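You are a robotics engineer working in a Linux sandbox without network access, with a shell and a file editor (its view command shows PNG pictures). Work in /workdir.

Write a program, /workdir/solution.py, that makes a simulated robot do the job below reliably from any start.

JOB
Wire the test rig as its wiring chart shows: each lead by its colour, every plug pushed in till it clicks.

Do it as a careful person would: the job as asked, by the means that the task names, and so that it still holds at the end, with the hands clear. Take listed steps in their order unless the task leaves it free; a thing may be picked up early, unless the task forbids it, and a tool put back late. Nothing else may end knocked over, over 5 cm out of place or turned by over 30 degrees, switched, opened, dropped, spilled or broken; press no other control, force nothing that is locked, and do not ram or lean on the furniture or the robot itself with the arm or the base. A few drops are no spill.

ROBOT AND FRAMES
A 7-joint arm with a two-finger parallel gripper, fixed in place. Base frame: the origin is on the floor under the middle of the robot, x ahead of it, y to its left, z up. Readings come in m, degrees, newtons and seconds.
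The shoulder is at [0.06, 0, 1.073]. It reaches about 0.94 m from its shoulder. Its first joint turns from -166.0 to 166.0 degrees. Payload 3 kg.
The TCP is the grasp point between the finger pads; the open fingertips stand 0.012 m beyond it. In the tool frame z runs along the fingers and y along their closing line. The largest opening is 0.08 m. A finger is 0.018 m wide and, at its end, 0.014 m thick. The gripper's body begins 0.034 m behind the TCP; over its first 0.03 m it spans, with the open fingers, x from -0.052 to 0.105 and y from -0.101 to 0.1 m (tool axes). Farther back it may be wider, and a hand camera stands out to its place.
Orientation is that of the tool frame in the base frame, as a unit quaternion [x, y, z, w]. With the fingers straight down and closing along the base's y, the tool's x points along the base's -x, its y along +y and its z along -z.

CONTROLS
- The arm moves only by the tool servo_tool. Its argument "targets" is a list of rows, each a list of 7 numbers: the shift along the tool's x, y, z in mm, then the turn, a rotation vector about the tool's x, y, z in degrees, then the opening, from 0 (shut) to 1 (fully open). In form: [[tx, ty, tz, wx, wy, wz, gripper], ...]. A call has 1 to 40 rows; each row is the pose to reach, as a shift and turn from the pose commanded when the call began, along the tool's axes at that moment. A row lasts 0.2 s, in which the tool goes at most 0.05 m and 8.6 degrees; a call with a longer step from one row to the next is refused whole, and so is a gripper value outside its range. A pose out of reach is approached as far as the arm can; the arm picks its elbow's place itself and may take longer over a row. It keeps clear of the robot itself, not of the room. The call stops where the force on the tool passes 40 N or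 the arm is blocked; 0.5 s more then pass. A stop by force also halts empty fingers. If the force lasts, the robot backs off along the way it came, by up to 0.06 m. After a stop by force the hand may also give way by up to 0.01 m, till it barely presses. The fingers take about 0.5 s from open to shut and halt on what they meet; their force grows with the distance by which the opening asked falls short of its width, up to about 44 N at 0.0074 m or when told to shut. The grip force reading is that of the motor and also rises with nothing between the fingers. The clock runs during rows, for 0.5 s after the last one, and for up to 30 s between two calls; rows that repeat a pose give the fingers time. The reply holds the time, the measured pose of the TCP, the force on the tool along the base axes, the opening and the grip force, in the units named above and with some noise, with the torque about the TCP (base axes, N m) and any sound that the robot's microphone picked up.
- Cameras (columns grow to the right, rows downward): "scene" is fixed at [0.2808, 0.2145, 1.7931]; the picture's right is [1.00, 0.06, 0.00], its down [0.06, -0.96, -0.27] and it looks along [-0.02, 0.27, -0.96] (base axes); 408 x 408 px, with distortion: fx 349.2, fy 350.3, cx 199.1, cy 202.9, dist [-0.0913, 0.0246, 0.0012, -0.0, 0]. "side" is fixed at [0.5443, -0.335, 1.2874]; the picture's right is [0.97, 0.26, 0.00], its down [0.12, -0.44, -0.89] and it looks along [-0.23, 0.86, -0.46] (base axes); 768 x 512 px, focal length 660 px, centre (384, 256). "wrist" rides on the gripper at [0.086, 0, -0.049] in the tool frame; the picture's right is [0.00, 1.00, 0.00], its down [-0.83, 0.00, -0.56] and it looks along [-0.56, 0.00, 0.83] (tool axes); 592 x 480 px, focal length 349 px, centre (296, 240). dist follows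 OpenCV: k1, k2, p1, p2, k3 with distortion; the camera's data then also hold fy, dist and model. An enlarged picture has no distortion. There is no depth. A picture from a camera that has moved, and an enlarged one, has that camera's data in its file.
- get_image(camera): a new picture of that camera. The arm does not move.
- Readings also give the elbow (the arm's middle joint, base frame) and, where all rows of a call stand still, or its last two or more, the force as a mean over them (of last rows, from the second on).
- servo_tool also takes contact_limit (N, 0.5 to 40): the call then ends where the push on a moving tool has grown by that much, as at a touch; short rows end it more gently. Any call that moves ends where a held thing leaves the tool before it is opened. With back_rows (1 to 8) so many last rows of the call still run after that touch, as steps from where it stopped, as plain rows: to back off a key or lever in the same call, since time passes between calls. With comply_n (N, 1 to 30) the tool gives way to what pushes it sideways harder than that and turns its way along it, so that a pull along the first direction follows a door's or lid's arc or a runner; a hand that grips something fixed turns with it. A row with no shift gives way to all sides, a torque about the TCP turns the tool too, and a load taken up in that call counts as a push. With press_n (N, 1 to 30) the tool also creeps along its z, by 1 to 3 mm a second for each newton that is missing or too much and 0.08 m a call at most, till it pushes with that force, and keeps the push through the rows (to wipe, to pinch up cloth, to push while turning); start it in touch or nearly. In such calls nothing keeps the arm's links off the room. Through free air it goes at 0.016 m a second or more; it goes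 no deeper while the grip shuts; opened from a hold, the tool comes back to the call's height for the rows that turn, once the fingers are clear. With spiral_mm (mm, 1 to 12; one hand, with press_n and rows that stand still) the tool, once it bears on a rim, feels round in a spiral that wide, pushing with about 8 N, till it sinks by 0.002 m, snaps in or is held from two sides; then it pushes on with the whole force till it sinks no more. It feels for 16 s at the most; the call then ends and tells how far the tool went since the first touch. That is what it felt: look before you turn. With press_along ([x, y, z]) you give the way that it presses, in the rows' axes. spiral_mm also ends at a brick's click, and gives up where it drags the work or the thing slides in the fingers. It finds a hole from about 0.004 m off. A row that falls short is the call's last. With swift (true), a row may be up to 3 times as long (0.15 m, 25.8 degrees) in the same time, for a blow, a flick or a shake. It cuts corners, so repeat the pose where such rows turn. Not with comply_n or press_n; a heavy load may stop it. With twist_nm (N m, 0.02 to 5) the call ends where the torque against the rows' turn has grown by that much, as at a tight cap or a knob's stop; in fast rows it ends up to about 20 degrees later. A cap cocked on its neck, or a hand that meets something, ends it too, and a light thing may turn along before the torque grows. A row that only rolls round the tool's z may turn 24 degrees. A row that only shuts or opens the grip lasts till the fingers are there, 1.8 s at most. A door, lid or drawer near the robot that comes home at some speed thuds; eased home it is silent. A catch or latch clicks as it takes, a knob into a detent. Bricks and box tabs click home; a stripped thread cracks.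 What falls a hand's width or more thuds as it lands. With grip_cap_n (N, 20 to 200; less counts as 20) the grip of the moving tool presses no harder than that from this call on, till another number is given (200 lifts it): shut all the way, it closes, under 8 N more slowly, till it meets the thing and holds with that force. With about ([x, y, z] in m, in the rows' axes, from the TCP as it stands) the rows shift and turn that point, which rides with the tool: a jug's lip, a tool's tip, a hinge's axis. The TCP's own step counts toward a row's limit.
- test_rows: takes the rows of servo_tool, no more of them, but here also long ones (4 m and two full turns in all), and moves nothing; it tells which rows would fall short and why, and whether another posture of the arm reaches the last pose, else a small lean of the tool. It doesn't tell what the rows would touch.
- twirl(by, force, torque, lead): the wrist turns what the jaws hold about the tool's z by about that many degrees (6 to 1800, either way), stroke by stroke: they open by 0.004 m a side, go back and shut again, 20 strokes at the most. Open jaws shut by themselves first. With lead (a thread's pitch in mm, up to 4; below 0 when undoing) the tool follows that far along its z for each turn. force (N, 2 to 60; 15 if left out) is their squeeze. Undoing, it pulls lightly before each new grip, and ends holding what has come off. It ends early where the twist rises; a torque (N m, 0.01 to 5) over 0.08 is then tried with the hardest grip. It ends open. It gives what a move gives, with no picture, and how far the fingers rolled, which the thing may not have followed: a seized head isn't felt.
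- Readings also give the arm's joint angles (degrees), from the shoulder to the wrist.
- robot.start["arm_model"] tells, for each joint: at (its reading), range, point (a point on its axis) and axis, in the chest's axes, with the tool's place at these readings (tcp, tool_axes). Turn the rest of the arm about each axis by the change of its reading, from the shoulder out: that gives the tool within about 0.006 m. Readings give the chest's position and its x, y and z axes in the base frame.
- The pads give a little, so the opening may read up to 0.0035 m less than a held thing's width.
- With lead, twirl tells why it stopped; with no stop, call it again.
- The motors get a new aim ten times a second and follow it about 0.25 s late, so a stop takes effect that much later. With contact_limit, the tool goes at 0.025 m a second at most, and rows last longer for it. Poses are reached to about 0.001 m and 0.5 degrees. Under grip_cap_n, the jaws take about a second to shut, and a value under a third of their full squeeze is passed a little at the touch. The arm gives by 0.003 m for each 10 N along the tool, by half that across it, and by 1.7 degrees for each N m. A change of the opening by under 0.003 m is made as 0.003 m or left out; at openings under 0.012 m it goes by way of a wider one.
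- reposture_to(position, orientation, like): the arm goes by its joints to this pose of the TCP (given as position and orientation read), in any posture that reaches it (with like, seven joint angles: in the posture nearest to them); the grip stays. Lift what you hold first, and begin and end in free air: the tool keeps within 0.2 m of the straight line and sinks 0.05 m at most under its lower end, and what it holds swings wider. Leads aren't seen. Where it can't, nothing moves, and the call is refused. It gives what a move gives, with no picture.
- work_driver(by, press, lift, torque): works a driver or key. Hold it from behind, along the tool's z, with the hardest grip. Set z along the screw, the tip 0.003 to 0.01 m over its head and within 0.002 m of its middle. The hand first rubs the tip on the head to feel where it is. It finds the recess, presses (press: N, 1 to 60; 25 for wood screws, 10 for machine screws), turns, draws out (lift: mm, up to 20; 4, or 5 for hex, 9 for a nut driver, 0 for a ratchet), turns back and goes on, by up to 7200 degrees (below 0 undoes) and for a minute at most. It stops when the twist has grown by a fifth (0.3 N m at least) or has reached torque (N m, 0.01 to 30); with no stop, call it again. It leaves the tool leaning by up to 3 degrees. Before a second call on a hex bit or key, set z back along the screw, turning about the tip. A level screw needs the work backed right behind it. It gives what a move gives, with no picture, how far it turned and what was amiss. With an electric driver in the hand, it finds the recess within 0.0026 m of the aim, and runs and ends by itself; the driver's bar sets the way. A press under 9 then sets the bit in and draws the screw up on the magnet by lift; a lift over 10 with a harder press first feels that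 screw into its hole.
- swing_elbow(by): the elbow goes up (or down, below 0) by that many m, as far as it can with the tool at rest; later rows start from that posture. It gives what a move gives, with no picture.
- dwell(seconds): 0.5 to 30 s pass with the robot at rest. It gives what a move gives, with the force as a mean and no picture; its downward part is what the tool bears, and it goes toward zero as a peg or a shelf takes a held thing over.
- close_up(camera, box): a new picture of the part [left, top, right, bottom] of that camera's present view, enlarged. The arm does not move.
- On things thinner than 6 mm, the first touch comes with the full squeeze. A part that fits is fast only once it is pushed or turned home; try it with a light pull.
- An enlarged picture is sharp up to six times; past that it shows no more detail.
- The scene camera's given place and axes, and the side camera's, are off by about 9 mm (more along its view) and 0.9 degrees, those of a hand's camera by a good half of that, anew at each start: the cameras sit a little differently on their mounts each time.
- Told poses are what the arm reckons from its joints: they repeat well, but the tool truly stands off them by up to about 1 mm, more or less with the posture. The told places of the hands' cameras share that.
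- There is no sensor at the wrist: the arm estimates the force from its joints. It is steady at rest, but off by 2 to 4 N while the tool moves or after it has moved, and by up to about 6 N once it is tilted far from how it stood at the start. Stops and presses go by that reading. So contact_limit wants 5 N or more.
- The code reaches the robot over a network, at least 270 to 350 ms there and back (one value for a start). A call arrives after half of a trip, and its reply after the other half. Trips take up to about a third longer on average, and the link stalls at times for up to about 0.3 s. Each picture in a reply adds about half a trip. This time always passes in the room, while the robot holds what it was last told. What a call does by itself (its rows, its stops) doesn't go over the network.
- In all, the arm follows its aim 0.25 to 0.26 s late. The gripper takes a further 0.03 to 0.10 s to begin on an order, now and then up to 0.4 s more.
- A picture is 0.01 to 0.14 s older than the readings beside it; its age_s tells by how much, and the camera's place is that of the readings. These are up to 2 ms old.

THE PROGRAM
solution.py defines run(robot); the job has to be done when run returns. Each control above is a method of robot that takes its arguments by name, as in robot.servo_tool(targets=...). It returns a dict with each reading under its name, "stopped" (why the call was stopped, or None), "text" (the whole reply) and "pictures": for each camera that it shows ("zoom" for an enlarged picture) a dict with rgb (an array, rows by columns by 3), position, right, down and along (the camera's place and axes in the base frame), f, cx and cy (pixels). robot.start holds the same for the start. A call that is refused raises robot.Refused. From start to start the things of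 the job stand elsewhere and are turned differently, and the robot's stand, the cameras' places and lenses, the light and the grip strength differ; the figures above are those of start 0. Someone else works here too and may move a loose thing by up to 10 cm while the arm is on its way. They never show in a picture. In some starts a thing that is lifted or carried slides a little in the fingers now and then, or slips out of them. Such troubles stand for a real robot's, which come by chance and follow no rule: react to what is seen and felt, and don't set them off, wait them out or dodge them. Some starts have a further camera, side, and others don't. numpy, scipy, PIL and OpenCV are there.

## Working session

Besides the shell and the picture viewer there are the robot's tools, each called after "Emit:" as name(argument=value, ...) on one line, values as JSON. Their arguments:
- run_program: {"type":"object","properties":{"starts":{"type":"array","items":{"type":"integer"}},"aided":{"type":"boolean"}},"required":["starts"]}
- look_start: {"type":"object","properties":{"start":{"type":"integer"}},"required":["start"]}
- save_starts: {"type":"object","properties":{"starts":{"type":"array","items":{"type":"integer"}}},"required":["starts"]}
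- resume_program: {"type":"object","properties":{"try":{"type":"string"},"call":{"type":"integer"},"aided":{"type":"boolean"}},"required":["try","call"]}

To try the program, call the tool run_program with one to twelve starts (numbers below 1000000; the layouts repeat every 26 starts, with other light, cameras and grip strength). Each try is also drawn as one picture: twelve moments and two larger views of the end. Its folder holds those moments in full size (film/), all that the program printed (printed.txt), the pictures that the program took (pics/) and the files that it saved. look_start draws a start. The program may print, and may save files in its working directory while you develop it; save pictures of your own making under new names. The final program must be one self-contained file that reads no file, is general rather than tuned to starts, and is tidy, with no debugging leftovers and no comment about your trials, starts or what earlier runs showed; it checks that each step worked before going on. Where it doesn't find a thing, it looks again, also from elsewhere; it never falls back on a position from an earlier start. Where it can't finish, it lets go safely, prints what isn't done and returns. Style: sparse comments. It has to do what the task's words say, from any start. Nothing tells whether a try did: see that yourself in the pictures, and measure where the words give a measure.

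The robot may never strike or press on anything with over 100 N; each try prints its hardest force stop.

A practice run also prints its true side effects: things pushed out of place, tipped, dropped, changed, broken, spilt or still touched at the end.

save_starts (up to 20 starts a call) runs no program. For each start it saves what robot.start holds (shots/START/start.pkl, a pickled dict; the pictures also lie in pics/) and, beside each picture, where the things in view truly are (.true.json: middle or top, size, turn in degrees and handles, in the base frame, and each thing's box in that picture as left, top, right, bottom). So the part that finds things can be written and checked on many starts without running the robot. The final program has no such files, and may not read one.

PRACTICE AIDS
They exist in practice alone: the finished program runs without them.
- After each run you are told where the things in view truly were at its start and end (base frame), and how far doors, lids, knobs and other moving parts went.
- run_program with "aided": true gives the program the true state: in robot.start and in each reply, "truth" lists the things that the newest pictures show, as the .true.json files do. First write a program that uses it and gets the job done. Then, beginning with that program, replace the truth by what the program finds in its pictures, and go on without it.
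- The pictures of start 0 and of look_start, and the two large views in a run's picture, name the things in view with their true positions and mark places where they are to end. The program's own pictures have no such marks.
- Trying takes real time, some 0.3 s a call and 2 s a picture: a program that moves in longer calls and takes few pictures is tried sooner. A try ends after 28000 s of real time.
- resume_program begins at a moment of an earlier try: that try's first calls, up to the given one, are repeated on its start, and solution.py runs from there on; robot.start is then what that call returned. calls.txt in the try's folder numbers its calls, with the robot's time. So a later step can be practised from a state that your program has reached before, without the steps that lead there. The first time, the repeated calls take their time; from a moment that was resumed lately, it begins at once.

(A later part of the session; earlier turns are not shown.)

```bash
cd /workdir && cat src/50_arm.py && sed -n 1,260p src/60_job.py
```

```text
# ---------------------------------------------------------------- arm

class Arm:
    """Moves and pictures in the current frame. Keeps track of the pose last commanded."""

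    def __init__(self, robot):
        self.robot = robot
        self.frame = Frame(np.zeros(3), 0.0)
        self.mount = np.zeros(6)
        self.reply = robot.start
        self.sounds = set()
        self.aim = self.measured()
        self.opening = float(robot.start["grip_width"])
        self.shoulder = robot.start["chest position"] + np.array(robot.start["arm_model"]["point"][0])

    def measured(self):
        return np.array(self.reply["position"], float), Rotation.from_quat(self.reply["orientation"])

    @property
    def place(self):
        return (self.measured()[0] - self.frame.origin) @ self.frame.axes

    @property
    def axes(self):
        return self.frame.axes.T @ self.measured()[1].as_matrix()

    @property
    def width(self):
        return float(self.reply["grip_width"])

    def has_heard(self, sound):
        """Whether this sound came since that was last asked."""
        heard = sound in self.sounds
        self.sounds.discard(sound)
        return heard

    def listen(self, reply):
        heard = str(reply.get("heard")).replace("click", "snap")
        self.sounds.update(sound for sound in ("snap", "pop") if sound in heard)

    def note(self, reply, aim=None):
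        self.reply = reply
        self.listen(reply)
        place, rotation = self.measured()
        if aim is not None and not reply["stopped"]:
            off, twist = place - aim[0], (aim[1].inv() * rotation).as_rotvec()
            if np.linalg.norm(off) < 0.004 and np.linalg.norm(twist) < 0.03:
                place, rotation = aim[0] + 0.3 * off, aim[1] * Rotation.from_rotvec(0.3 * twist)
        self.aim = place, rotation

    def move(self, *poses, opening=None, step=0.035, hold=0, **options):
        """Goes through (place, axes) poses in straight lines; tells whether it came to the last."""
        if opening is not None:
            self.opening = opening
        path = [self.aim]
        for place, axes in poses:
            (a, ra), b = path[-1], self.frame.outward(np.asarray(place, float))
            twist = (ra.inv() * Rotation.from_matrix(self.frame.axes @ axes)).as_rotvec()
            count = int(max(np.linalg.norm(b - a) / step, np.degrees(np.linalg.norm(twist)) / 7.5)) + 1
            path += [(a + (b - a) * t, ra * Rotation.from_rotvec(twist * t)) for t in np.arange(1, count + 1) / count]
        path = path[1:] + path[-1:] * hold
        goal = path[-1]
        while path:
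            part, path = path[:40], path[40:]
            start, back = self.aim[0], self.aim[1].inv()
            rows = [np.r_[back.apply(p - start) / MM, (back * r).as_rotvec(degrees=True),
                          min(self.opening / WIDE, 1)].tolist() for p, r in part]
            self.note(self.robot.servo_tool(targets=rows, **options), part[-1])
            if self.reply["stopped"] or not self.is_at(part[-1]):
                break
        return self.is_at(goal)

    def is_at(self, pose):
        place, rotation = self.measured()
        return np.linalg.norm(place - pose[0]) < 0.004 and (rotation.inv() * pose[1]).magnitude() < 0.03

    def travel(self, place, axes, **options):
        """A move through free air, in another posture of the arm if need be."""
        if self.move((place, axes), **options):
            return True
        goal = self.frame.outward(np.asarray(place, float)), Rotation.from_matrix(self.frame.axes @ axes)
        try:
            self.note(self.robot.reposture_to(position=goal[0].tolist(), orientation=goal[1].as_quat().tolist()))
        except self.robot.Refused:
            return False
        return self.is_at(goal)

    def grip(self, opening):
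        self.move(opening=opening, hold=2)
        self.aim = self.measured()

    def nudge(self, shift, **options):
        """Shifts the pose commanded, so that a push that is on stays on."""
        place, rotation = self.aim
        self.move(((place - self.frame.origin) @ self.frame.axes + shift, self.frame.axes.T @ rotation.as_matrix()),
                  **options)

    def press(self, direction, force, **options):
        self.move(hold=6, press_n=force, press_along=(direction @ self.axes).tolist(), **options)
        self.aim = self.measured()

    def spare_reach(self, place, axes):
        """How far the arm is from its full stretch at this pose."""
        along = self.frame.axes @ axes[:, 2]
        wrist = self.frame.outward(place) - WRIST_BACK * along - self.shoulder
        aside = np.linalg.norm(np.cross(wrist, along)) - WRIST_ASIDE
        return FULL_STRETCH - np.hypot(wrist @ along, aside)

    def look(self, camera="wrist", box=None):
        reply = self.robot.get_image(camera=camera) if box is None else self.robot.close_up(camera=camera, box=box)
        self.listen(reply)
        picture = reply["pictures"][camera if box is None else "zoom"]
        if camera != "wrist":
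            return View(picture, self.frame)
        fingers = [self.place + ((FINGER + self.width / 2 * EY) * [1, side, 1]) @ self.axes.T for side in (-1, 1)]
        return View(picture, self.frame, self.mount, fingers)

    def box_round(self, place, width):
        """The part of the hand camera's picture round a place."""
        start = self.robot.start
        offset = Rotation.from_quat(start["orientation"]).apply((place - self.place) @ self.axes)
        view = View(start["pictures"]["wrist"], Frame(np.array(start["position"]), 0.0), self.mount)
        size = np.array(view.rgb.shape[1::-1])
        half = size * width / size[0] / 2
        middle = np.clip(view.project(offset), half, size - half)
        return np.r_[middle - half, middle + half].round().astype(int).tolist()

    def look_at(self, target, distance, yaw=0.0, tilt=0.0, zoom=None):
        """A picture centred on the target; the hand leans back further where the arm wouldn't reach."""
        for lean in np.arange(tilt, 50, 3):
            axes = hand(yaw, lean)
            place = np.asarray(target) - axes @ (CAMERA_ALONG * distance + CAMERA_AT)
            if self.spare_reach(place, axes) > 0.015:
                break
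        self.travel(place, axes, opening=WIDE)
        return self.look(box=zoom and self.box_round(target, zoom))


# ---------------------------------------------------------------- the job

RING_VIEWS = ((0.09, 0.22, 35, 15), (0.13, 0.2, -15, 18), (0.30, 0.2, 0, -10),  # x, distance, yaw, tilt
              (0.36, 0.22, 35, 15), (0.52, 0.22, -35, 15), (0.58, 0.2, 15, 18))
CLEAR_HEIGHT, CARRY_HEIGHT = 0.11, 0.072
PATIENCE = 5  # failed goes at a lead before the others have their turn


def stand_off(socket, tilt):
    """The hand's pose before a socket, with the socket in sight just over the held plug."""
    return [SOCKETS[socket, 0], -0.064, np.interp(tilt, [-5, 12, 28], [0.068, 0.0485, 0.04])], hand(0, tilt)


class Job:
    def __init__(self, robot):
        self.arm = Arm(robot)
        self.chart = None
        self.seated = set()
        self.failures = Counter()  # by colour and by socket
        self.tows = Counter()  # in a row, by socket
        self.tried = []
        self.lying = {}

    def spot_rig(self):
        """Takes the rig's rough frame from whichever camera shows it, with the hand moved aside if none does."""
        arm = self.arm
        place, axes = arm.place, arm.axes
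        cameras = [c for c in ("scene", "wrist", "side") if c in arm.robot.start["pictures"]]
        for swing in (0, -20, -35, 10, 35):
            if swing:
                aside = turn("z", swing)
                arm.move((arm.shoulder + aside @ (place - arm.shoulder) + 0.05 * EZ, aside @ axes))
            for camera in cameras[:None if swing else 2]:
                view = arm.look(camera) if swing else View(arm.robot.start["pictures"][camera], arm.frame)
                pose = find_rig(view)
                if pose is not None:
                    frame = arm.frame.then(pose)
                    x, y, z = (arm.shoulder - frame.origin) @ frame.axes
                    if -0.3 < x < 0.95 and -0.9 < y < -0.35 and 0.15 < z < 0.5:
                        arm.frame = frame
                        return True
        return False

    def face_rig(self):
        arm = self.arm
        for distance, yaw in ((0.5, 0), (0.56, 10), (0.6, -10)):
            pose = find_rig(arm.look_at([RIG_MIDDLE, 0, 0.042], distance, yaw, 3))
            if pose is not None:
                arm.frame = arm.frame.then(pose)
                return
        raise Unfinished("the hand's camera doesn't show the rig")

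    def measure_rig(self):
        """Refines the rig's frame, and how the hand's camera sits on its mount."""
        arm = self.arm
        for further in (0, 0.02, 0.04):
            views = [arm.look_at([x, 0, 0.042], distance + further, yaw, tilt) for x, distance, yaw, tilt in RING_VIEWS]
            sightings = [(view.picture, find_rings(view, 0.02)) for view in views]
            if sum(len(rings) >= 2 for _, rings in sightings) >= 4:
                frame, mount, miss = adjust(sightings, arm.frame)
                if miss < 2.5:
                    arm.frame, arm.mount = frame, mount
                    arm.frame, arm.mount, _ = adjust(sightings, frame, self.feel_table())
                    return
        raise Unfinished("the sockets weren't found")

    def feel_table(self):
        """The table's height in the base frame, from light touches on bare spots; None if it wasn't felt."""
        arm, axes, heights = self.arm, hand(0, 4), []
        for x in (RIG_MIDDLE + 0.12, RIG_MIDDLE - 0.12):
            spot = Sight(arm.look_at([x, -0.11, 0], 0.28, 0, -12)).bare_spot([x, -0.14, 0])
            touch = grip_place(spot, 0, 4, 0)
            if arm.move(([*touch[:2], CLEAR_HEIGHT], axes), (touch + 0.02 * EZ, axes), opening=0.002):
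                if arm.move((touch + 0.009 * EZ, axes), step=0.002, contact_limit=6):
                    arm.move((touch - 0.01 * EZ, axes), step=0.0004, contact_limit=5)
                if arm.reply["stopped"] and abs(arm.place[2] - touch[2]) < 0.008:
                    heights.append(arm.frame.origin[2] + arm.place[2] - touch[2])
            self.let_go()
        return min(heights, default=None)

    def study_chart(self):
        for aside, height, tilt in ((0, 0.36, 28), (0.08, 0.38, 26), (-0.08, 0.38, 26), (0, 0.44, 18), (0, 0.33, 34)):
            self.arm.travel([RIG_MIDDLE + aside, -0.06, height], hand(0, tilt))
            chart = read_chart(self.arm.look())
            if chart:
                return chart
        raise Unfinished("the chart can't be read")

    def open_sockets(self, colour=None):
        return [k for k, c in enumerate(self.chart) if k not in self.seated and colour in (c, None)]

    def survey(self, colours):
        """The loose plugs of these leads. Notes where each lead lies."""
        wanted = {c: len(self.open_sockets(c)) for c in colours}
        row = SOCKETS[[c in colours for c in self.chart], 0]
        low, high, middle = row[0], row[-1], (row[0] + row[-1]) / 2
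        stops = [(middle, 0, -12)] if high - low < 0.3 else [(high - 0.11, 0, -12), (low + 0.12, 0, -12)]
        stops += [(middle + 0.08, 20, -22), (middle - 0.08, -20, 4), (high + 0.08, 0, -20), (low - 0.06, 20, -20)]
        plugs, self.lying = [], dict.fromkeys(PIN, np.zeros((0, 3)))
        for x, yaw, tilt in stops:
            sight = Sight(self.arm.look_at([x, -0.09, 0], 0.35, yaw, tilt), self.seated)
            for colour in PIN:
                self.lying[colour] = np.r_[self.lying[colour], sight.places[sight.lead(colour)][::3]]
            seen, plugs = plugs + find_plugs(sight, colours), []
            for plug in sorted(seen, key=lambda p: -p.score):
                same = [p for p in plugs if p.colour == plug.colour]
                if len(same) < wanted[plug.colour] and all(np.linalg.norm(p.place - plug.place) > 0.011 for p in plugs):
                    plugs.append(plug)
            if sum(p.score > 0.8 for p in plugs) == sum(wanted.values()):
                break
        return plugs

    def next_plug(self):
        """A plug and its socket: the other end of a lead that is begun, else the first end of the best lead."""
        left = Counter(self.chart[k] for k in self.open_sockets())
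        rank = {c: (self.failures[c] // PATIENCE, count) for c, count in left.items()}
        colours = [c for c in left if rank[c] == min(rank.values())]
        if self.failures[colours[0]] >= 3 * PATIENCE:
            raise Unfinished("some plugs couldn't be found, taken or pushed home")
        plugs = self.survey(colours)
        if not plugs:
            self.failures.update(3 * colours)
            return None, None
        colour = first_lead(plugs, self.lying, self.chart)
        ends = sorted((p for p in plugs if p.colour == colour), key=lambda p: p.outward(-0.09 * EY)[0])
        sockets = self.open_sockets(colour)
        if len(ends) == 1:
            return ends[0], min(sockets, key=lambda k: abs(SOCKETS[k, 0] - ends[0].place[0]))

        def cost(i):
            plug, other = ends[i], ends[1 - i]
            way = np.abs(plug.place - SOCKETS[sockets[i]]) @ [8, 4, 0]
            ease = plain_grasp_fits(plug, self.seated) + 2 * plug.score
            return way + self.failures[sockets[i]] + hindrance(other, [sockets[i]]) - ease

        i = min((0, 1), key=cost)
        return ends[i], sockets[i]

    def obstacles(self, colour):
        """Points of all that hangs from the rig, and of the other leads on the table."""
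        points = [np.zeros((0, 3))]
        for other in set(self.chart):
            sockets = [k for k in self.seated if self.chart[k] == other]
            if sockets:
                points.append(hanging(sockets))
            if len(sockets) < 2 and other != colour:
                points.append(self.lying[other])
        return np.concatenate(points)

    def plan(self, plug, socket, sights):
        planner = Planner(plug, sights, self.seated, self.arm.spare_reach, self.tried)
        direct, toll = planner.direct(socket), 0.7 + self.tows[socket]
        tow = planner.tow(self.obstacles(plug.colour)) if not direct or direct.cost > toll + 0.3 else None
        return tow if tow and (not direct or toll + 0.7 * tow.cost < direct.cost) else direct

    def size_up(self, plug, socket):
        """Looks at the plug from close by, and from further aside till a grasp shows. Gives plug, grasp and sights."""
        aside, sights = (0.055 + 0.015 * (self.failures[socket] % 3)) * plug.axes[:, 0], []
        for side in (-1, 1, -1.8, 1.8):
            target = np.minimum(plug.outward(-0.01 * EY), [1, -0.05, 1]) + side * aside
            sights.append(Sight(self.arm.look_at(np.minimum(target, [1, -0.03, 1]), 0.19, 0, -12), self.seated))
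            placed = len(sights) > 1 and place_plug(plug, sights)
            grasp = placed and self.plan(placed, socket, sights)
            if grasp:
                return placed, grasp, sights
        return plug, None, sights

    def approach(self, plug, socket):
        """Goes over the plug and looks once more. Gives the plug as it lies, and a grasp if there is one."""
        plug, first, sights = self.size_up(plug, socket)
        if not first or not self.hover(first):
            return plug, None
        sights.append(Sight(self.arm.look(), self.seated))
        if not lies_still(plug, sights[-1]):
            return plug, None
        plug = refine_plug(plug, sights)
        grasp = self.plan(plug, socket, sights)
        if grasp and abs(grasp.yaw - first.yaw) > 25 and not self.hover(grasp):
            return plug, None
        return plug, grasp

    def hover(self, grasp):
        if self.arm.travel([*grasp.place[:2], CLEAR_HEIGHT], grasp.axes):
            return True
        self.tried.append(grasp)
        return False

    def take(self, grasp):
        """Lowers the fingers and shuts them; tells whether they hold anything."""
        arm, axes = self.arm, grasp.axes
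        if not arm.move((grasp.place - 0.06 * axes[:, 2], axes), opening=grasp.opening, hold=2):
            return False
        arm.move((grasp.place - 0.03 * axes[:, 2], axes), step=0.012)
        for short, step in ((0.016, 0.005), (0.003, 0.002), (0, 0.0005)):
            if not arm.reply["stopped"]:
                arm.move((grasp.place - short * axes[:, 2], axes), step=step, contact_limit=6)
        if arm.place[2] > grasp.place[2] + 0.0035:
            return False
        arm.grip(0)
        return self.holds_anything()

    def holds_anything(self):
        return self.arm.opening == 0 and self.arm.width > 0.001

    def holds_plug(self):
        return 0.0108 < self.arm.width < 0.0138

    def let_go(self):
        """Opens the fingers and lifts them; where a cable is caught on them, they narrow and give way to it."""
        arm = self.arm
        if arm.opening == 0:
            arm.grip(max(arm.width + 0.01, 0.022 if arm.place[2] > 0.035 else 0.028))
        for opening in (arm.opening, 0.02, 0.012, 0.012):
            axes, rise = arm.axes, CLEAR_HEIGHT - arm.place[2]
            if rise < 0.01 or arm.move((arm.place - rise * axes[:, 2], axes), opening=opening, contact_limit=8):
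                return
            if arm.place[1] < -0.06 and hand_fits(arm.place + 0.015 * EY, axes, self.seated):
                arm.nudge(0.015 * EY, contact_limit=8)

    def held_plug(self, colour, offset, slant):
        """Where a plug is that has this place in the tool's frame and this slant to it."""
        axes = self.arm.axes
        return Plug(colour, self.arm.place + axes @ offset, heading(-axes[:, 0]), tilt_of(axes) - slant)

    def lay_down(self, colour=None):
        """Brings whatever the fingers hold down to a free place on the table."""
        arm = self.arm
        if not self.holds_anything():
            return
        here, tilt = arm.place, np.clip(tilt_of(arm.axes), 0, 18)
        spots = free_spots(Plug(colour, here, 0.0), self.obstacles(colour), self.seated, arm.spare_reach)
        spot = spots[0][1].place if spots else [here[0], -0.16]
        arm.move((np.minimum(here, [1, -0.06, 1]), arm.axes), ([*spot[:2], max(here[2], 0.02)], hand(0, tilt)),
                 ([*spot[:2], 0.018], hand(0, tilt)), contact_limit=6)

    def carry(self, socket, slant):
        """Draws the pin out from under whatever hangs over it, and brings the plug over the leads to its socket."""
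        arm, axes = self.arm, self.arm.axes
        back = arm.place + 0.004 * EZ + 0.022 * unit(axes[:, 0] * [1, 1, 0])
        back[1] = min(back[1], arm.place[1], -0.07)
        if not arm.move((arm.place + 0.003 * EZ, axes), (back, axes), contact_limit=6):
            back = arm.place + 0.003 * unit(arm.place - back)
        up, over = ([*back[:2], CARRY_HEIGHT], axes), ([SOCKETS[socket, 0], -0.072, CARRY_HEIGHT], hand(0, slant))
        return self.holds_plug() and arm.move(up, over, stand_off(socket, slant), contact_limit=9) and self.holds_plug()

    def push_home(self, home, pin):
        """Pushes ever harder till the plug clicks, then on to its stop. A pin on the rim first feels for its hole."""
        arm = self.arm

        def entered():
            return arm.place[1] > home[1] - pin + 0.0018

        def wants_more():
            return "snap" not in arm.sounds and self.holds_plug()

        if wants_more() and not entered():
            arm.press(EY, 12, spiral_mm=4)
        if wants_more():
            arm.press(EY, 14)
        for force in (20, 26, 30):
```

```bash
cd /workdir && sed -n 260,700p src/60_job.py
```

```text
        for force in (20, 26, 30):
            if wants_more() and entered():
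                arm.press(EY, force)
        if wants_more() and entered():
            arm.nudge(0.001 * EY, step=0.0003, hold=3)
        clicked = arm.has_heard("snap")
        if clicked and self.holds_plug():
            arm.press(EY, 24)
        return clicked

    def draw_out(self, socket):
        arm = self.arm
        arm.nudge(-0.026 * EY, step=0.002)
        return arm.move(stand_off(socket, tilt_of(arm.axes)), step=0.01) and self.holds_plug()

    def insert(self, socket, offset, slant):
        """Sights the held plug against its socket and pushes it in."""
        arm, colour = self.arm, self.chart[socket]
        pin = PIN[colour]
        for _ in range(3):
            view = arm.look(box=arm.box_round(arm.place + 0.002 * arm.axes[:, 2], 200))
            plug = fit_held(self.held_plug(colour, offset, slant), view, socket)
            if plug.score > FAINTLY_SEEN:
                offset, slant = (plug.place - arm.place) @ arm.axes, tilt_of(arm.axes) - plug.pitch
            if plug.colour != colour or not LEAST_SLANT < slant < MOST_SLANT or offset[0] > 0.0045:
                return False
            shift, score = ring_shift(view, SOCKETS[socket])
            axes = hand(0, slant)
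            home = SOCKETS[socket] + shift * (score > 0.5) - BODY_HALF * EY - axes @ offset
            arm.sounds.discard("snap")
            if arm.move((home - (pin + 0.016) * EY, axes), (home - (pin + 0.004) * EY, axes), contact_limit=7):
                arm.move((home - (pin - 0.005) * EY, axes), step=0.001, contact_limit=11)
                if self.push_home(home, pin):
                    return True
            if not self.draw_out(socket):
                return False
        return False

    def connect(self, plug, socket):
        """One go at getting a plug into its socket, or into a better place; tells whether that went as planned."""
        arm = self.arm
        plug, grasp = self.approach(plug, socket)
        if not grasp:
            return False
        self.tows[socket] = self.tows[socket] + 1 if grasp.tow_to else 0
        if not self.take(grasp) or not (grasp.tow_to or self.holds_plug()):
            self.tried.append(grasp)
            return False
        if grasp.tow_to:
            end, axes = grasp.tow_to[0], hand(grasp.tow_to[1], grasp.tilt)
            arm.move((arm.place + 0.005 * EZ, arm.axes), (end + 0.005 * EZ, axes), (end + 0.001 * EZ, axes),
                     contact_limit=7)
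            return self.tows[socket] < 4
        offset, slant = (plug.place - arm.place) @ arm.axes * [1, 0, 1], grasp.tilt - plug.pitch
        if self.carry(socket, slant) and self.insert(socket, offset, slant):
            self.seated.add(socket)
            return True
        self.tried.append(grasp)
        self.lay_down(plug.colour)
        return False

    def reseat(self, socket, plug):
        """Takes a plug that stands loose in its socket and pushes it home."""
        arm, axes = self.arm, hand(0, 18)
        grasp = Grasp(plug.outward(-0.003 * EY) - 0.006 * axes[:, 2], 0, 18, 0.032, 0)
        if self.hover(grasp) and self.take(grasp):
            offset = (plug.place - arm.place) @ axes * [1, 0, 1]
            if self.draw_out(socket) and self.insert(socket, offset, grasp.tilt - plug.pitch):
                self.seated.add(socket)
            else:
                self.lay_down(plug.colour)
        self.let_go()

    def inspect(self, sockets):
        """Looks at the sockets, counts as seated only what still is, and pushes home what stands loose."""
        for group in np.array_split(sockets, (len(sockets) + 2) // 3):
            middle, seen = SOCKETS[group].mean(0) - 0.02 * EY, {}
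            expected = self.seated.intersection(group.tolist())
            for yaw, tilt in ((0, 14), (18, 6), (-18, 20)):
                view = self.arm.look_at(middle, 0.22, yaw, tilt, zoom=290)
                for k in group.tolist():
                    plug = seat_of(k, view)
                    least = FAINTLY_SEEN if plug.colour == self.chart[k] else CLEARLY_SEEN
                    if plug.score > max(least, seen[k].score if k in seen else 0):
                        seen[k] = plug
                gone = {k for k in expected if k not in seen or not is_home(seen[k])}
                if not gone and all(seen[k].score > CLEARLY_SEEN for k in expected):
                    break
            self.seated -= gone
            self.failures.update(self.chart[k] for k in gone)
            for k in seen.keys() - self.seated:
                self.reseat(k, seen[k])

    def wire(self):
        self.face_rig()
        self.chart = self.study_chart()
        self.measure_rig()
        while self.open_sockets():
            plug, socket = self.next_plug()
            went_well = plug and self.connect(plug, socket)
            self.let_go()
            if plug and not went_well:
                self.failures.update([plug.colour, socket])
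                self.inspect([socket])
            if self.arm.has_heard("pop") or not plug or not self.open_sockets():
                self.inspect(range(len(SOCKETS)))

    def withdraw(self):
        self.lay_down()
        self.let_go()
        self.arm.look_at([RIG_MIDDLE, -0.05, 0.02], 0.44, 0, -5)

    def undone(self):
        if not self.chart:
            return "no lead is plugged in"
        return "open sockets, from the left: " + ", ".join(f"{k + 1} ({self.chart[k]})" for k in self.open_sockets())


def run(robot):
    job = Job(robot)
    if not job.spot_rig():
        print("Not done: the rig wasn't found;", job.undone())
        return
    try:
        job.wire()
    except (Unfinished, robot.Refused) as reason:
        print(f"Not done: {reason};", job.undone())
    job.withdraw()
```

```bash
cd /workdir && cat src/30_plugs.py src/35_held.py
```

```text
# ---------------------------------------------------------------- plugs on the table

@dataclass
class Plug:
    colour: str
    place: np.ndarray  # middle of the body
    yaw: float
    pitch: float = 0.0
    score: float = 0.0

    @property
    def axes(self):
        """x to the side, y toward the pin, z up."""
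        return turn("z", self.yaw) @ turn("x", self.pitch)

    def outward(self, points):
        return self.place + np.asarray(points) @ self.axes.T


def turned_shape(sections, sides):
    """Corners of a solid about y from (y, half width) sections in mm, with flats up and sideways."""
    a = (np.arange(sides) + 0.5) * 2 * np.pi / sides
    return np.array([np.c_[r * np.cos(a), np.full(sides, y * np.cos(np.pi / sides)), r * np.sin(a)]
                     for y, r in sections]) * MM / np.cos(np.pi / sides)


BODY = turned_shape([(14, 5.8), (13, 6.6), (-11.2, 6.6), (-14, 4.7)], 16).reshape(-1, 3)
BOOT = turned_shape([(-14, 3.8), (-24, 2.6)], 16).reshape(-1, 3)
PIN_SHAPE = turned_shape([(14, 2.5), (28, 2.5)], 8).reshape(-1, 3)


def ramp(x, low, high):
    return np.clip((x - low) / (high - low), 0, 1)


def paint(view, solids, grow=0):
    """Mask of the picture covered by convex solids."""
    mask = np.zeros(view.rgb.shape[:2], np.uint8)
    for points in solids:
        if ((points - view.eye) @ view.axes[:, 2]).min() > 0.01:
            cv2.fillConvexPoly(mask, cv2.convexHull(view.project(points).round().astype(np.int32)), 1)
    return cv2.dilate(mask, cv2.getStructuringElement(cv2.MORPH_ELLIPSE, (2 * grow + 1,) * 2)) > 0


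def table_places(view):
    rows, columns = np.indices(view.rgb.shape[:2])
    rays = np.dstack([(np.dstack([columns, rows]) - view.centre) / view.f, np.ones(rows.shape)]) @ view.axes.T
    return view.eye + rays * (view.eye[2] / np.maximum(-rays[..., 2:], 0.05))


def vivid_map(rgb, colour):
    spread, low, high = VIVID[colour]
    h, s, v = hsv(rgb)
    gap = hue_gap(h, HUES[colour])
    if colour == "red":
        gap = np.where(h > 180, gap / 3, gap)
    return ramp(gap, spread + 2, spread - 2) * ramp(s, low, high) * ramp(v, 0.06, 0.12)


def table_mask(rgb, usable, sure):
    """The usable pixels that lie within the table's top, given some that surely do."""
    ratio = np.log((rgb + 8.0) / (np.median(rgb[sure], 0) + 8))
    alike = usable & (np.abs(ratio.mean(2)) < 0.7) & (np.ptp(ratio, axis=2) < 0.16)
    alike = cv2.morphologyEx(alike.astype(np.uint8), cv2.MORPH_OPEN, np.ones((13, 13), np.uint8)) | sure
    return usable & (cv2.fillConvexPoly(np.zeros_like(alike), cv2.convexHull(cv2.findNonZero(alike)), 1) > 0)


class Sight:
    """A view of the table in front of the rig, with a map for each lead of how surely a pixel belongs to it."""

    def __init__(self, view, seated=()):
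        self.view = view
        rgb = cv2.GaussianBlur(view.rgb, (0, 0), 0.7)
        self.places = table_places(view)
        x, y, _ = np.moveaxis(self.places, -1, 0)
        usable = (np.abs(x - RIG_MIDDLE) < 0.6) & (y > -0.34) & (y < -0.005) & ~paint(view, view.fingers, 8)
        usable &= ~paint(view, [np.r_[BODY, BOOT] + SOCKETS[k] - BODY_HALF * EY for k in seated], 2)
        sure = usable & (y > -0.2) & (np.abs(x - RIG_MIDDLE) < 0.4)
        self.valid = table_mask(rgb, usable, sure) if sure.any() else sure
        maps = {colour: vivid_map(rgb, colour) for colour in HUES}
        weight = self.valid.astype(np.float32)
        around = cv2.blur(rgb[..., 0] * weight, (121, 121)) / np.maximum(cv2.blur(weight, (121, 121)), 1e-4)
        window = min(int(0.025 * view.f[0] / view.eye[2]), 58) * 2 + 1
        table = cv2.medianBlur(np.where(self.valid, rgb[..., 0], np.clip(around, 0, 255)).astype(np.uint8), window)
        maps["white"] = ramp((rgb[..., 0] + 8.0) / (table + 8.0), 1.14, 1.38) * ramp(hsv(rgb)[1], 0.34, 0.26)
        maps["white"] *= 1 - cv2.dilate(np.maximum(maps["yellow"], maps["orange"]), np.ones((3, 3), np.uint8))
        self.maps = {colour: (m * self.valid).astype(np.float32) for colour, m in maps.items()}

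    def lead(self, colour):
        return ndimage.binary_erosion(self.maps[colour] > 0.5)

    def bare_spot(self, near):
        """The place round this one that is farthest from all leads."""
        room = ndimage.distance_transform_edt(self.valid & ~np.any([self.lead(c) for c in PIN], 0))
        room *= (np.abs(self.places - near) < [0.1, 0.05, 1]).all(2)
        return self.places[np.unravel_index(room.argmax(), room.shape)]


def pick(image, pixels, order=1):
    return ndimage.map_coordinates(image, [pixels[..., 1], pixels[..., 0]], order=order, mode="nearest")


def plug_scores(view, own, others, places, yaws):
    """How well a plug's outline fits the lead's pixels at each place and yaw."""
    axis = np.c_[-np.sin(np.radians(yaws)), np.cos(np.radians(yaws)), np.zeros(len(yaws))][None]
    sight = places - view.eye
    sight = (sight / np.linalg.norm(sight, axis=1, keepdims=True))[:, None]
    side = np.cross(axis, sight)
    sine = np.linalg.norm(side, axis=-1, keepdims=True)
    side, bulge = side / sine, 5.5 * MM * np.sqrt(np.maximum(1 - sine ** 2, 0)) / sine
    lenient = np.maximum(own, 0.6 * others)

    def mean(image, along, across, front=0.0):
        a, c = (g.ravel()[:, None, None, None] * MM for g in np.meshgrid(along, across))
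        return pick(image, view.project(places[:, None] + (a + front) * axis + c * side), 0).mean(0)

    body = mean(lenient, np.arange(-11, 13, 3.3), [-4.6, -2, 2, 4.6])
    tail = mean(lenient, [-16, -19, -22, -25, -28, -31], [-0.5, 0.5])
    flanks = mean(own, np.arange(-12, 13, 4), [-9, 9])
    neck = mean(own, [-20, -23, -26], [-6.2, 6.2])
    ahead = mean(own, [17, 20], [-4.5, -3.5, 0, 3.5, 4.5], bulge)
    return body + 0.45 * (tail - 1) - 0.5 * flanks - 0.4 * neck - 0.4 * ahead


def find_plugs(sight, colours):
    """The plugs that lie in sight, at most two of a colour."""
    view, maps, plugs, yaws = sight.view, sight.maps, [], np.arange(-180, 180, 6.0)
    per_mm = MM * view.f[0] / view.eye[2]
    for colour in colours:
        own = maps[colour]
        others = np.max([m for c, m in maps.items() if c != colour], 0)
        stride = max(int(1.3 * per_mm), 1)
        shown, hidden = (cv2.GaussianBlur(m, (0, 0), 3.2 * per_mm) for m in (own, others * (1 - own)))
        thick = (shown / np.maximum(1 - hidden, 0.45))[::stride, ::stride]
        rows, columns = np.nonzero(thick > max(0.5, np.sort(thick, None)[-1500]))
        if not len(rows):
            continue
        rays = view.rays(np.c_[columns, rows] * stride)
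        places = view.eye + rays * (BODY_RADIUS - view.eye[2]) / rays[:, 2:]
        scores = plug_scores(view, own, others, places, yaws)
        for _ in range(2):
            i, j = np.unravel_index(scores.argmax(), scores.shape)
            plug = Plug(colour, places[i], yaws[j], score=float(scores[i, j]))
            if plug.score < 0.5:
                break
            if view.shows(plug.outward(np.r_[BODY, BOOT]), 2).all():
                plugs.append(plug)
            scores[(np.abs((places - plug.place) @ plug.axes) < [0.011, 0.028, 1]).all(1)] = 0
    return plugs


def outline_points(view, plug):
    """Points of the plug's own frame along its outline in the picture, with their outward normals there."""
    points, normals = [], []
    for solid, other in ((BODY, BOOT), (BOOT, BODY)):
        uv = view.project(plug.outward(solid)).astype(np.float32)
        cover = cv2.convexHull(view.project(plug.outward(other)).astype(np.float32))
        hull = cv2.convexHull(uv, returnPoints=False)[:, 0]
        for i, j in zip(hull, np.roll(hull, -1)):
            run = uv[j] - uv[i]
            if solid is BOOT and abs(solid[i, 1] - solid[j, 1]) < MM:
                continue
            count = int(np.linalg.norm(solid[j] - solid[i]) / 0.003) + 1
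            for t in (np.arange(count) + 0.5) / count:
                if cv2.pointPolygonTest(cover, tuple(map(float, uv[i] + t * run)), True) < -1.5:
                    points.append(solid[i] + t * (solid[j] - solid[i]))
                    normals.append(unit([run[1], -run[0]]))
    return np.array(points), np.array(normals)


def refine_plug(plug, sights):
    """Fits the plug's place, yaw and pitch to its outline. Score: the share that fits."""
    def posed(q):
        return Plug(plug.colour, q[:3] * MM, q[3], q[4])

    q, share = np.r_[plug.place / MM, plug.yaw, plug.pitch], 0.0
    for reach in (6, 4, 2.5, 2):
        edges, total = [], 0
        for sight in sights:
            view, own = sight.view, sight.maps[plug.colour]
            points, normals = outline_points(view, posed(q))
            per_mm = MM * view.f[0] / ((q[:3] * MM - view.eye) @ view.axes[:, 2])
            steps = np.linspace(-reach, reach, 41) * per_mm
            lines = view.project(posed(q).outward(points))[:, None] + steps[:, None] * normals[:, None]
            across = max(0.6 * per_mm, 1.2) * normals[:, None]
            fall = pick(own, lines - 1.5 * across) - pick(own, lines + 1.5 * across)
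            change = np.linalg.norm([pick(c, lines - across) - pick(c, lines + across)
                                     for c in np.moveaxis(view.rgb.astype(np.float32), -1, 0)], axis=0)
            best = (ramp(fall, 0.1, 0.5) * change * (1 - 0.3 * np.linspace(-1, 1, 41) ** 2)).argmax(1)
            index = np.arange(len(best))
            sure = fall[index, best] > 0.3
            edges.append((view, points[sure], normals[sure] / per_mm, lines[index, best][sure]))
            total += len(points)

        def misses(x):
            out = [((view.project(posed(x).outward(p)) - uv) * n).sum(1) for view, p, n, uv in edges]
            return np.concatenate(out + [[(x[2] - BODY_RADIUS / MM) * (0.3 if len(sights) > 1 else 3), x[4] * 0.1]])

        fit = least_squares(misses, q, loss="soft_l1", f_scale=0.3, max_nfev=15)
        q, share = fit.x, np.sum(np.abs(fit.fun[:-2]) < 0.7) / total
    return Plug(plug.colour, q[:3] * MM, (q[3] + 180) % 360 - 180, q[4], float(share))


def place_plug(plug, sights):
    """The plug as close sights show it near where it was thought to lie; None if it isn't there."""
    def gap(seen):
        return np.linalg.norm(seen.place - plug.place)

    found = [(min(find_plugs(s, [plug.colour]), key=gap, default=None), s.view.eye) for s in sights]
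    found = [(seen, unit(seen.place - eye)) for seen, eye in found if seen and gap(seen) < 0.03]
    if not found:
        return None
    best = max((seen for seen, _ in found), key=lambda p: p.score)
    lines = [(np.eye(3) - 0.999 * np.outer(ray, ray), seen.place) for seen, ray in found]
    crossing = np.linalg.solve(sum(a for a, _ in lines), sum(a @ p for a, p in lines))
    if max(np.linalg.norm(a @ (crossing - p)) for a, p in lines) < 0.005:
        best = replace(best, place=crossing)
    return refine_plug(best, sights)


def lies_still(plug, sight):
    """Whether no bare table shows where the plug should be."""
    covered = ndimage.binary_dilation(np.any([m > 0.4 for m in sight.maps.values()] + [~sight.valid], 0), iterations=2)
    outline = paint(sight.view, [plug.outward(BODY), plug.outward(BOOT)])
    return np.sum(covered & outline) >= 0.75 * outline.sum()


def clutter_round(plug, sights):
    """Points near the plug that the sights show as filled by a lead, and which of them are its own lead's."""
    offsets = np.mgrid[-70:71:2, -116:51:2, 2:53:2].reshape(3, -1).T * MM
    points = plug.place * [1, 1, 0] + offsets @ turn("z", plug.yaw).T
    votes, empty = np.zeros((len(PIN), len(points)), int), np.zeros(len(points), bool)
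    for sight in sights:
        view, pixels = sight.view, sight.view.project(points)
        seen = view.shows(points) & (pick(sight.valid.astype(np.uint8), pixels, 0) > 0)
        itself = paint(view, [plug.outward(BODY), plug.outward(BOOT)], 4)
        pin = paint(view, [plug.outward(PIN_SHAPE)], 4)
        filled = itself | pin
        for k, colour in enumerate(PIN):
            lead = ndimage.binary_dilation(sight.lead(colour), iterations=2)
            filled |= lead
            if colour == plug.colour:
                lead &= ~itself
            if colour in (plug.colour, "white"):
                lead &= ~pin
            votes[k] += seen & (pick(lead.astype(np.uint8), pixels, 0) > 0)
        empty |= seen & (pick(filled.astype(np.uint8), pixels, 0) == 0)
    keep = (votes.max(0) >= 2) & ~empty
    return points[keep], votes.argmax(0)[keep] == list(PIN).index(plug.colour)


def follow_cable(plug, points):
    """(place, yaw) every few millimetres along the cable behind a plug, from the points of its lead."""
    place, back = plug.outward(-0.024 * EY), -plug.axes[:, 1]
    trail = [(place, plug.yaw)]
    while len(trail) < 14:
        near = points[np.linalg.norm((points - place - 0.007 * back) * [1, 1, 0.7], axis=1) < 0.005]
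        if len(near) < 3:
            break
        back = unit(back + 1.5 * unit(near.mean(0) - place) * [1, 1, 0.3])
        place = near.mean(0)
        trail.append((place, heading(-back)))
    return trail


# ---------------------------------------------------------------- the plug in the hand

def plug_edges():
    """Points along the edges of a plug that show from behind and above, with the way that each edge runs."""
    front, waist, back, end = turned_shape([(13, 6.5), (-11, 6.5), (-14, 4.65), (-24, 2.7)], 8)
    lines = [(ring[k - 1], ring[k]) for ring in (front, front, waist, back, end) for k in (1, 2, 3)]
    lines += [(ring[k - 1], ring[k]) for ring in (waist, waist, back) for k in (0, 4)]
    lines += [(front[k], waist[k]) for k in (1, 2)] + [(waist[k], back[k]) for k in range(4)]
    lines += [(waist[k], (waist[k] + waist[j]) / 2) for k, j in ((4, 5), (7, 6))]
    lines += [np.array([[side * 3.9, -15, 0], [side * 2.7, -24, 0]]) * MM for side in (-1, 1)]
    return np.array([(a + t * (b - a), unit(b - a)) for a, b in lines for t in (0.2, 0.5, 0.8)]).transpose(1, 0, 2)


EDGE_POINTS, EDGE_RUNS = plug_edges()
ROLLS = (-18, -9, 0, 9, 18)
FAINTLY_SEEN, CLEARLY_SEEN = 0.3, 0.4


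class Edges:
    """Tells how strongly a picture shows the edges of a plug that is in or before a socket."""

    def __init__(self, view, socket):
        self.view = view
        image = cv2.GaussianBlur(np.sqrt(view.rgb.astype(np.float32) + 10), (0, 0), 1.3)
        gx, gy = (cv2.Sobel(image, -1, *d) / 8 for d in ((1, 0), (0, 1)))
        across = np.array([np.linalg.norm(gy * np.cos(a) - gx * np.sin(a), axis=2) for a in np.arange(8) * np.pi / 8])
        edge = np.maximum(across - 1.5 * np.roll(across, 4, 0) - 0.015, 0)
        edge = edge / (edge + 0.15) * np.where(paint(view, turned_shape([(0, 9.6)], 16) + SOCKETS[socket]), 0.5, 1)
        self.soft, self.sharp = (ndimage.gaussian_filter(edge, (0, blur, blur)) for blur in (2.8, 0.8))

    def strength(self, maps, plug, roll, shifts=np.zeros((1, 3))):
        places, onward = (plug.outward(p @ turn("y", roll)) for p in (EDGE_POINTS, EDGE_POINTS + MM * EDGE_RUNS))
        run = self.view.project(onward) - self.view.project(places)
        direction = (np.arctan2(run[:, 1], run[:, 0]) * 8 / np.pi).round() % 8
        u, v = np.moveaxis(self.view.project(places + shifts[:, None]), -1, 0)
        return ndimage.map_coordinates(maps, [direction + 0 * u, v, u], order=int(len(shifts) == 1)).mean(1)


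def shown_colour(plug, view):
    """The plug's colour; where glare bleaches it, that of its most vivid part."""
    core = turned_shape([(3, 4.5), (-11, 4.5), (-24, 1.5)], 8).reshape(-1, 3)
    pixels = view.rgb[paint(view, [plug.outward(core)])].astype(float)
    if not len(pixels):
        return None
    vivid = np.ptp(pixels, axis=1) / (pixels.max(1) + 20)
    glare = np.mean(pixels.max(1) > 235) > 0.25
    return colour_name(np.median(pixels[vivid >= np.percentile(vivid, 80 if glare else 0)], 0), 0.42)


def fit_held(guess, view, socket):
    """The plug between the fingers, from its edges in an enlarged picture."""
    edges = Edges(view, socket)
    side, sight = guess.axes[:, 0], unit(guess.place - view.eye)
    basis = np.array([side, sight, np.cross(side, sight)]) * MM

    def posed(q):
        return Plug(guess.colour, guess.place + q[:3] @ basis, guess.yaw + q[3], guess.pitch + q[4])

    def misfit(q, maps):
        unlikely = 0.0005 * q[3] ** 2 + 0.003 * abs(q[1]) + 0.001 * abs(q[4])
        return unlikely - edges.strength(maps, posed(q), q[5])[0]

    shifts, starts, fits = np.mgrid[-1.5:1.6:0.5, -10:11:5, -9:9:0.4].reshape(3, -1).T, [], []
    for pitch, roll in itertools.product(np.arange(-30, 31, 2.5), ROLLS):
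        scores = edges.strength(edges.soft, replace(guess, pitch=guess.pitch + pitch), roll, shifts @ basis)
        starts.append((scores.max(), *shifts[scores.argmax()], 0, pitch, roll))
    for _, *q in sorted(starts)[-6:]:
        for maps in (edges.soft, edges.sharp):
            simplex = q + np.r_[np.zeros((1, 6)), np.diag([0.25, 2, 0.25, 1.5, 1.5, 4])]
            fit = minimize(misfit, q, (maps,), "Nelder-Mead", options={"initial_simplex": simplex, "xatol": 0.05})
            q = fit.x
        fits.append(fit)
    best = min(fits, key=lambda f: f.fun)
    plug = posed(best.x)
    return replace(plug, colour=shown_colour(plug, view), score=-float(best.fun))


def seat_of(socket, view):
    """The plug in a socket as the picture shows it: straight and more or less deep, or hanging askew by its pin."""
    edges = Edges(view, socket)

    def best(yaw, pitch, rolls, shifts):
        plug = Plug("", SOCKETS[socket], yaw, pitch)
        shifts = (shifts.reshape(3, -1).T * MM - BODY_HALF * EY) @ plug.axes.T
        scores = np.max([edges.strength(edges.sharp, plug, roll, shifts) for roll in rolls], 0)
        return replace(plug, place=plug.place + shifts[scores.argmax()], score=float(scores.max()))

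    fits = [best(0, 0, ROLLS, np.mgrid[-2:2.1:0.25, -12:3:0.25, 0:1])]
    if fits[0].score < CLEARLY_SEEN:
        fits += [best(yaw, pitch, (-15, 0, 15), np.mgrid[-1:1.1:0.5, -13:-3.9:0.5, 0:1])
                 for yaw in range(-33, 34, 3) for pitch in range(0, 25, 4)]
    plug = max(fits, key=lambda p: p.score)
    return replace(plug, colour=shown_colour(plug, view))


def is_home(plug):
    return plug.yaw == plug.pitch == 0 and plug.place[1] > -BODY_HALF - 0.0028
```

```bash
cd /workdir && cat dev_tail.py lib.py resume.py tr.sh show.py ed.py; ls; ls tries 2>/dev/null | tail -40
```

```text
import pickle as _pk, sys as _sys, time as _time, traceback as _tb
_run = run
_ev = []
_txt = open('trace.txt', 'w')
def _p(*a):
    print(*a, file=_txt, flush=True)
class _Rec:
    def __init__(s, robot):
        s.r = robot; s.start = robot.start; s.Refused = robot.Refused; s.n = 0
    def __getattr__(s, name):
        def call(**kw):
            s.n += 1
            try:
                s.last = getattr(s.r, name)(**kw); return s.last
            except s.Refused as e:
                _p('REFUSED', name, e); raise
        return call
def _short(x):
    if isinstance(x, Plug): return f'<{x.colour} {(x.place*1000).round(1).tolist()} yaw {x.yaw:.1f} pitch {x.pitch:.1f} s {x.score:.2f}>'
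    if isinstance(x, Grasp): return f'<G {(x.place*1000).round(1).tolist()} yaw {x.yaw:.0f} tilt {x.tilt} open {x.opening*1000:.0f} {"TOW "+_short(x.tow_to) if x.tow_to else ""} cost {x.cost:.2f}>'
    if isinstance(x, (tuple, list)): return '(' + ', '.join(_short(i) for i in x) + ')'
    if isinstance(x, dict): return '{}'
    if isinstance(x, np.ndarray): return str((x*1000).round(1).tolist()) if x.size < 7 else f'arr{x.shape}'
    if isinstance(x, Sight): return f'v{x.view._id}'
    if isinstance(x, View): return f'v{getattr(x,"_id",None)}'
    if isinstance(x, float): return f'{x:.4g}'
    if isinstance(x, (Job, Arm)) or callable(x): return ''
    return str(x)
def _plain(x):
    if isinstance(x, (Plug, Grasp)): return (type(x).__name__, dict(vars(x)))
    if isinstance(x, Sight): return ('view', x.view._id)
    if isinstance(x, View): return ('view', getattr(x, '_id', None))
    if isinstance(x, (tuple, list, set)): return [_plain(i) for i in x]
    if isinstance(x, (Job, Arm, dict)) or callable(x): return None
    return x
_views = []
_fails = []
def _wrap(owner, name):
    f = owner[name] if isinstance(owner, dict) else getattr(owner, name)
    def g(*a, **k):
        n = _rec.n
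        r = f(*a, **k)
        if name == 'ring_shift' and len(a) > 2: return r
        _p(f'[{n}-{_rec.n}] {name}', _short(a), '->', _short(r)); _ev.append((name, n, _plain(a), _plain(r)))
        if name == 'connect' and not r: _fails.append(f'{a[1].colour[0]}{a[2]}@{n}')
        return r
    if isinstance(owner, dict): owner[name] = g
    else: setattr(owner, name, g)
for _n in ('place_plug', 'plan_grasp', 'lies_still', 'fit_held', 'ring_shift', 'seat_of', 'plan_pull'):
    if _n in globals(): _wrap(globals(), _n)
for _n in list(vars(Job)):
    if _n[0] != '_' and _n not in ('open_sockets', 'size_up', 'let_go', 'spot_rig', 'obstacles', 'holds_plug', 'holds_anything', 'hover', 'undone', 'held_plug'): _wrap(Job, _n)
_look = Arm.look
def _look2(self, camera='wrist', box=None):
    v = _look(self, camera, box); v._id = len(_views)
    pic = dict(v.picture); pic['rgb'] = cv2.imencode('.png', v.rgb)[1]
    _views.append(dict(picture=pic, origin=self.frame.origin, yaw=self.frame.yaw, mount=self.mount * (camera == 'wrist'), fingers=v.fingers,
                       place=self.place, axes=self.axes, width=self.width, call=_rec.n, box=box, seated=set(_job.seated), truth=_rec.last.get('truth')))
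    return v
Arm.look = _look2
_note = Arm.note
def _note2(self, reply, *a, **k):
    _note(self, reply, *a, **k)
    f = _sys._getframe(1)
    while f.f_code.co_name in ('move', 'travel', 'grip', 'hover'): f = f.f_back
    if f.f_code.co_name != 'look_at' or reply['stopped'] or reply.get('heard'):
        extra = [l for l in reply['text'].split('\n') if l.split(':')[0] not in reply and not l.startswith('truth')]
        _p(f'   {_rec.n} t{reply["time"]:.0f} {f.f_code.co_name}', (self.place*1000).round(1).tolist(), 'F', (np.array(reply.get('mean force', reply['ft_force'])) @ self.frame.axes).round(1).tolist(), 'w', round(self.width*1000, 1), reply.get('heard') or '', (reply['stopped'] or '')[:50], *[e[:300] for e in extra])
Arm.note = _note2
_init = Job.__init__
def _init2(self, robot):
    global _job
    _job = self; _init(self, robot)
Job.__init__ = _init2
def run(robot):
    global _rec
    _rec = _Rec(robot); t = _time.time()
    try:
        _run(_rec)
    except Exception:
        print(_tb.format_exc()[-700:])
    finally:
        print('seated', len(_job.seated), 'tows', dict(+_job.tows), 'fails', *_fails, 'cpu', round(_time.process_time()), 'real', round(_time.time() - t))
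        _pk.dump(dict(views=_views, ev=_ev), open('log.pkl', 'wb'))
import glob,re,time,pickle
exec(''.join(open(f).read() for f in sorted(glob.glob('/workdir/src/[1234]*.py'))))
from mont import *
from numpy import array
def old_views(run):
    line=[l for l in open(run+'/printed.txt') if l.startswith('Frame')][-1]
    F=eval(line[:line.index(')) [')+2]);m=np.array(line[line.index(')) [')+4:].split(']')[0].split(),float)
    return [View(p,F,m) for p in pics(run)]
class Log:
    def __init__(s,run):
        s.run=run;d=pickle.load(open(run+'/log.pkl','rb'));s.V=d['views'];s.ev=d['ev']
    def view(s,i):
        d=s.V[i];p=dict(d['picture']);p['rgb']=cv2.imdecode(p['rgb'],1)
        return View(p,Frame(d['origin'],d['yaw']),d['mount'],d['fingers'])
    def sight(s,i): return Sight(s.view(i),s.V[i]['seated'])
    def im(s,i): return np.ascontiguousarray(s.view(i).rgb[::-1,::-1])
def label(im,t):
    im=np.ascontiguousarray(im);cv2.putText(im,str(t),(4,16),0,0.55,(0,0,0),3);cv2.putText(im,str(t),(4,16),0,0.55,(255,255,0),1);return im
def small(im,f): return cv2.resize(im,None,fx=f,fy=f,interpolation=cv2.INTER_AREA)
# resume.py run call [extra.py]: builds solution.py so that it carries on from that call
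import sys,pickle,os,numpy as np
run,call=sys.argv[1],int(sys.argv[2])
os.system('./build.sh')
V=pickle.load(open(f'runs/{run}/log.pkl','rb'))['views']
v=([v for v in V if v['call']>call] or V[-1:])[0]
s=f'''
def _init3(self, robot):
    robot.start.setdefault('arm_model', {{'point': [[0.06, 0, 0]]}}); robot.n = {call}
    robot.start['pictures'] = robot.r.get_image(camera='wrist')['pictures']; robot.n += 1
    _init2(self, robot)
    self.arm.frame = Frame(np.array({v['origin'].tolist()}), {float(v['yaw'])}); self.arm.mount = np.array({v['mount'].tolist()})
    self.seated = set({sorted(v['seated'])})
    self.chart = 'blue yellow blue yellow white green orange white green orange red red'.split()
Job.__init__ = _init3
Job.spot_rig = lambda self: self.arm.frame
Job.measure_rig = Job.face_rig = lambda self: None
Job.study_chart = lambda self: self.chart
'''
open('solution.py','a').write(s+(open(sys.argv[3]).read() if len(sys.argv)>3 else ''))
#!/bin/sh
# tr.sh run from to
python3 - "$@" <<'PY'
import sys,re
run,a,b=sys.argv[1],int(sys.argv[2]),int(sys.argv[3])
for l in open(f'/workdir/runs/{run}/trace.txt'):
    m=re.match(r'\s*\[?(\d+)(?:-(\d+))?',l)
    if not m: print(l[:200].rstrip());continue
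    n=int(m[2] or m[1])
    if a<=n<=b and not re.search(r'\] (survey|approach|lies_still.*True)',l):
        if '->' in l:
            h,t=l.split('->',1);l=h.split('(')[0]+' '.join(re.findall(r'v\d+',h))+' ->'+t
        print(l.replace(', ',' ')[:250].rstrip())
PY
from lib import *
import sys
L=Log('runs/'+sys.argv[1]);f=float(sys.argv[2])
ids=[i for i,v in enumerate(L.V) if v['box']] if sys.argv[3]=='z' else [int(a) for a in sys.argv[3:]]
ims=[label(small(L.im(i),f),f'v{i} c{L.V[i]["call"]}') for i in ids]
mont(ims,min(len(ims),max(1,1800//ims[0].shape[1])),'v/a.png')
def sub(f,a,b,n=1):
    s=open(f).read();assert a in s,(f,a);open(f,'w').write(s.replace(a,b))
def between(f,a,b,new):
    s=open(f).read();i=s.index(a);j=s.index(b,i) if b else len(s);open(f,'w').write(s[:i]+new+s[j:])
ba0.py
ba1.py
ba2.py
base.py
build.sh
dev_tail.py
ed.py
ends.py
held.py
lib.py
mont.py
pics
resume.py
runs
shots
show.py
solution.py
src
start0
t10.py
t11.py
t12.py
t13.py
t14.py
t15.py
t16.py
t2.py
t3.py
t4.py
t5.py
t6.py
t7.py
t8.py
t9.py
t_plug.py
t_rig.py
t_rig2.py
tr.sh
trace.txt
v
x_cal.py
x_creep.py
x_drop.py
x_seat.py
y0.pkl
y1.pkl
```

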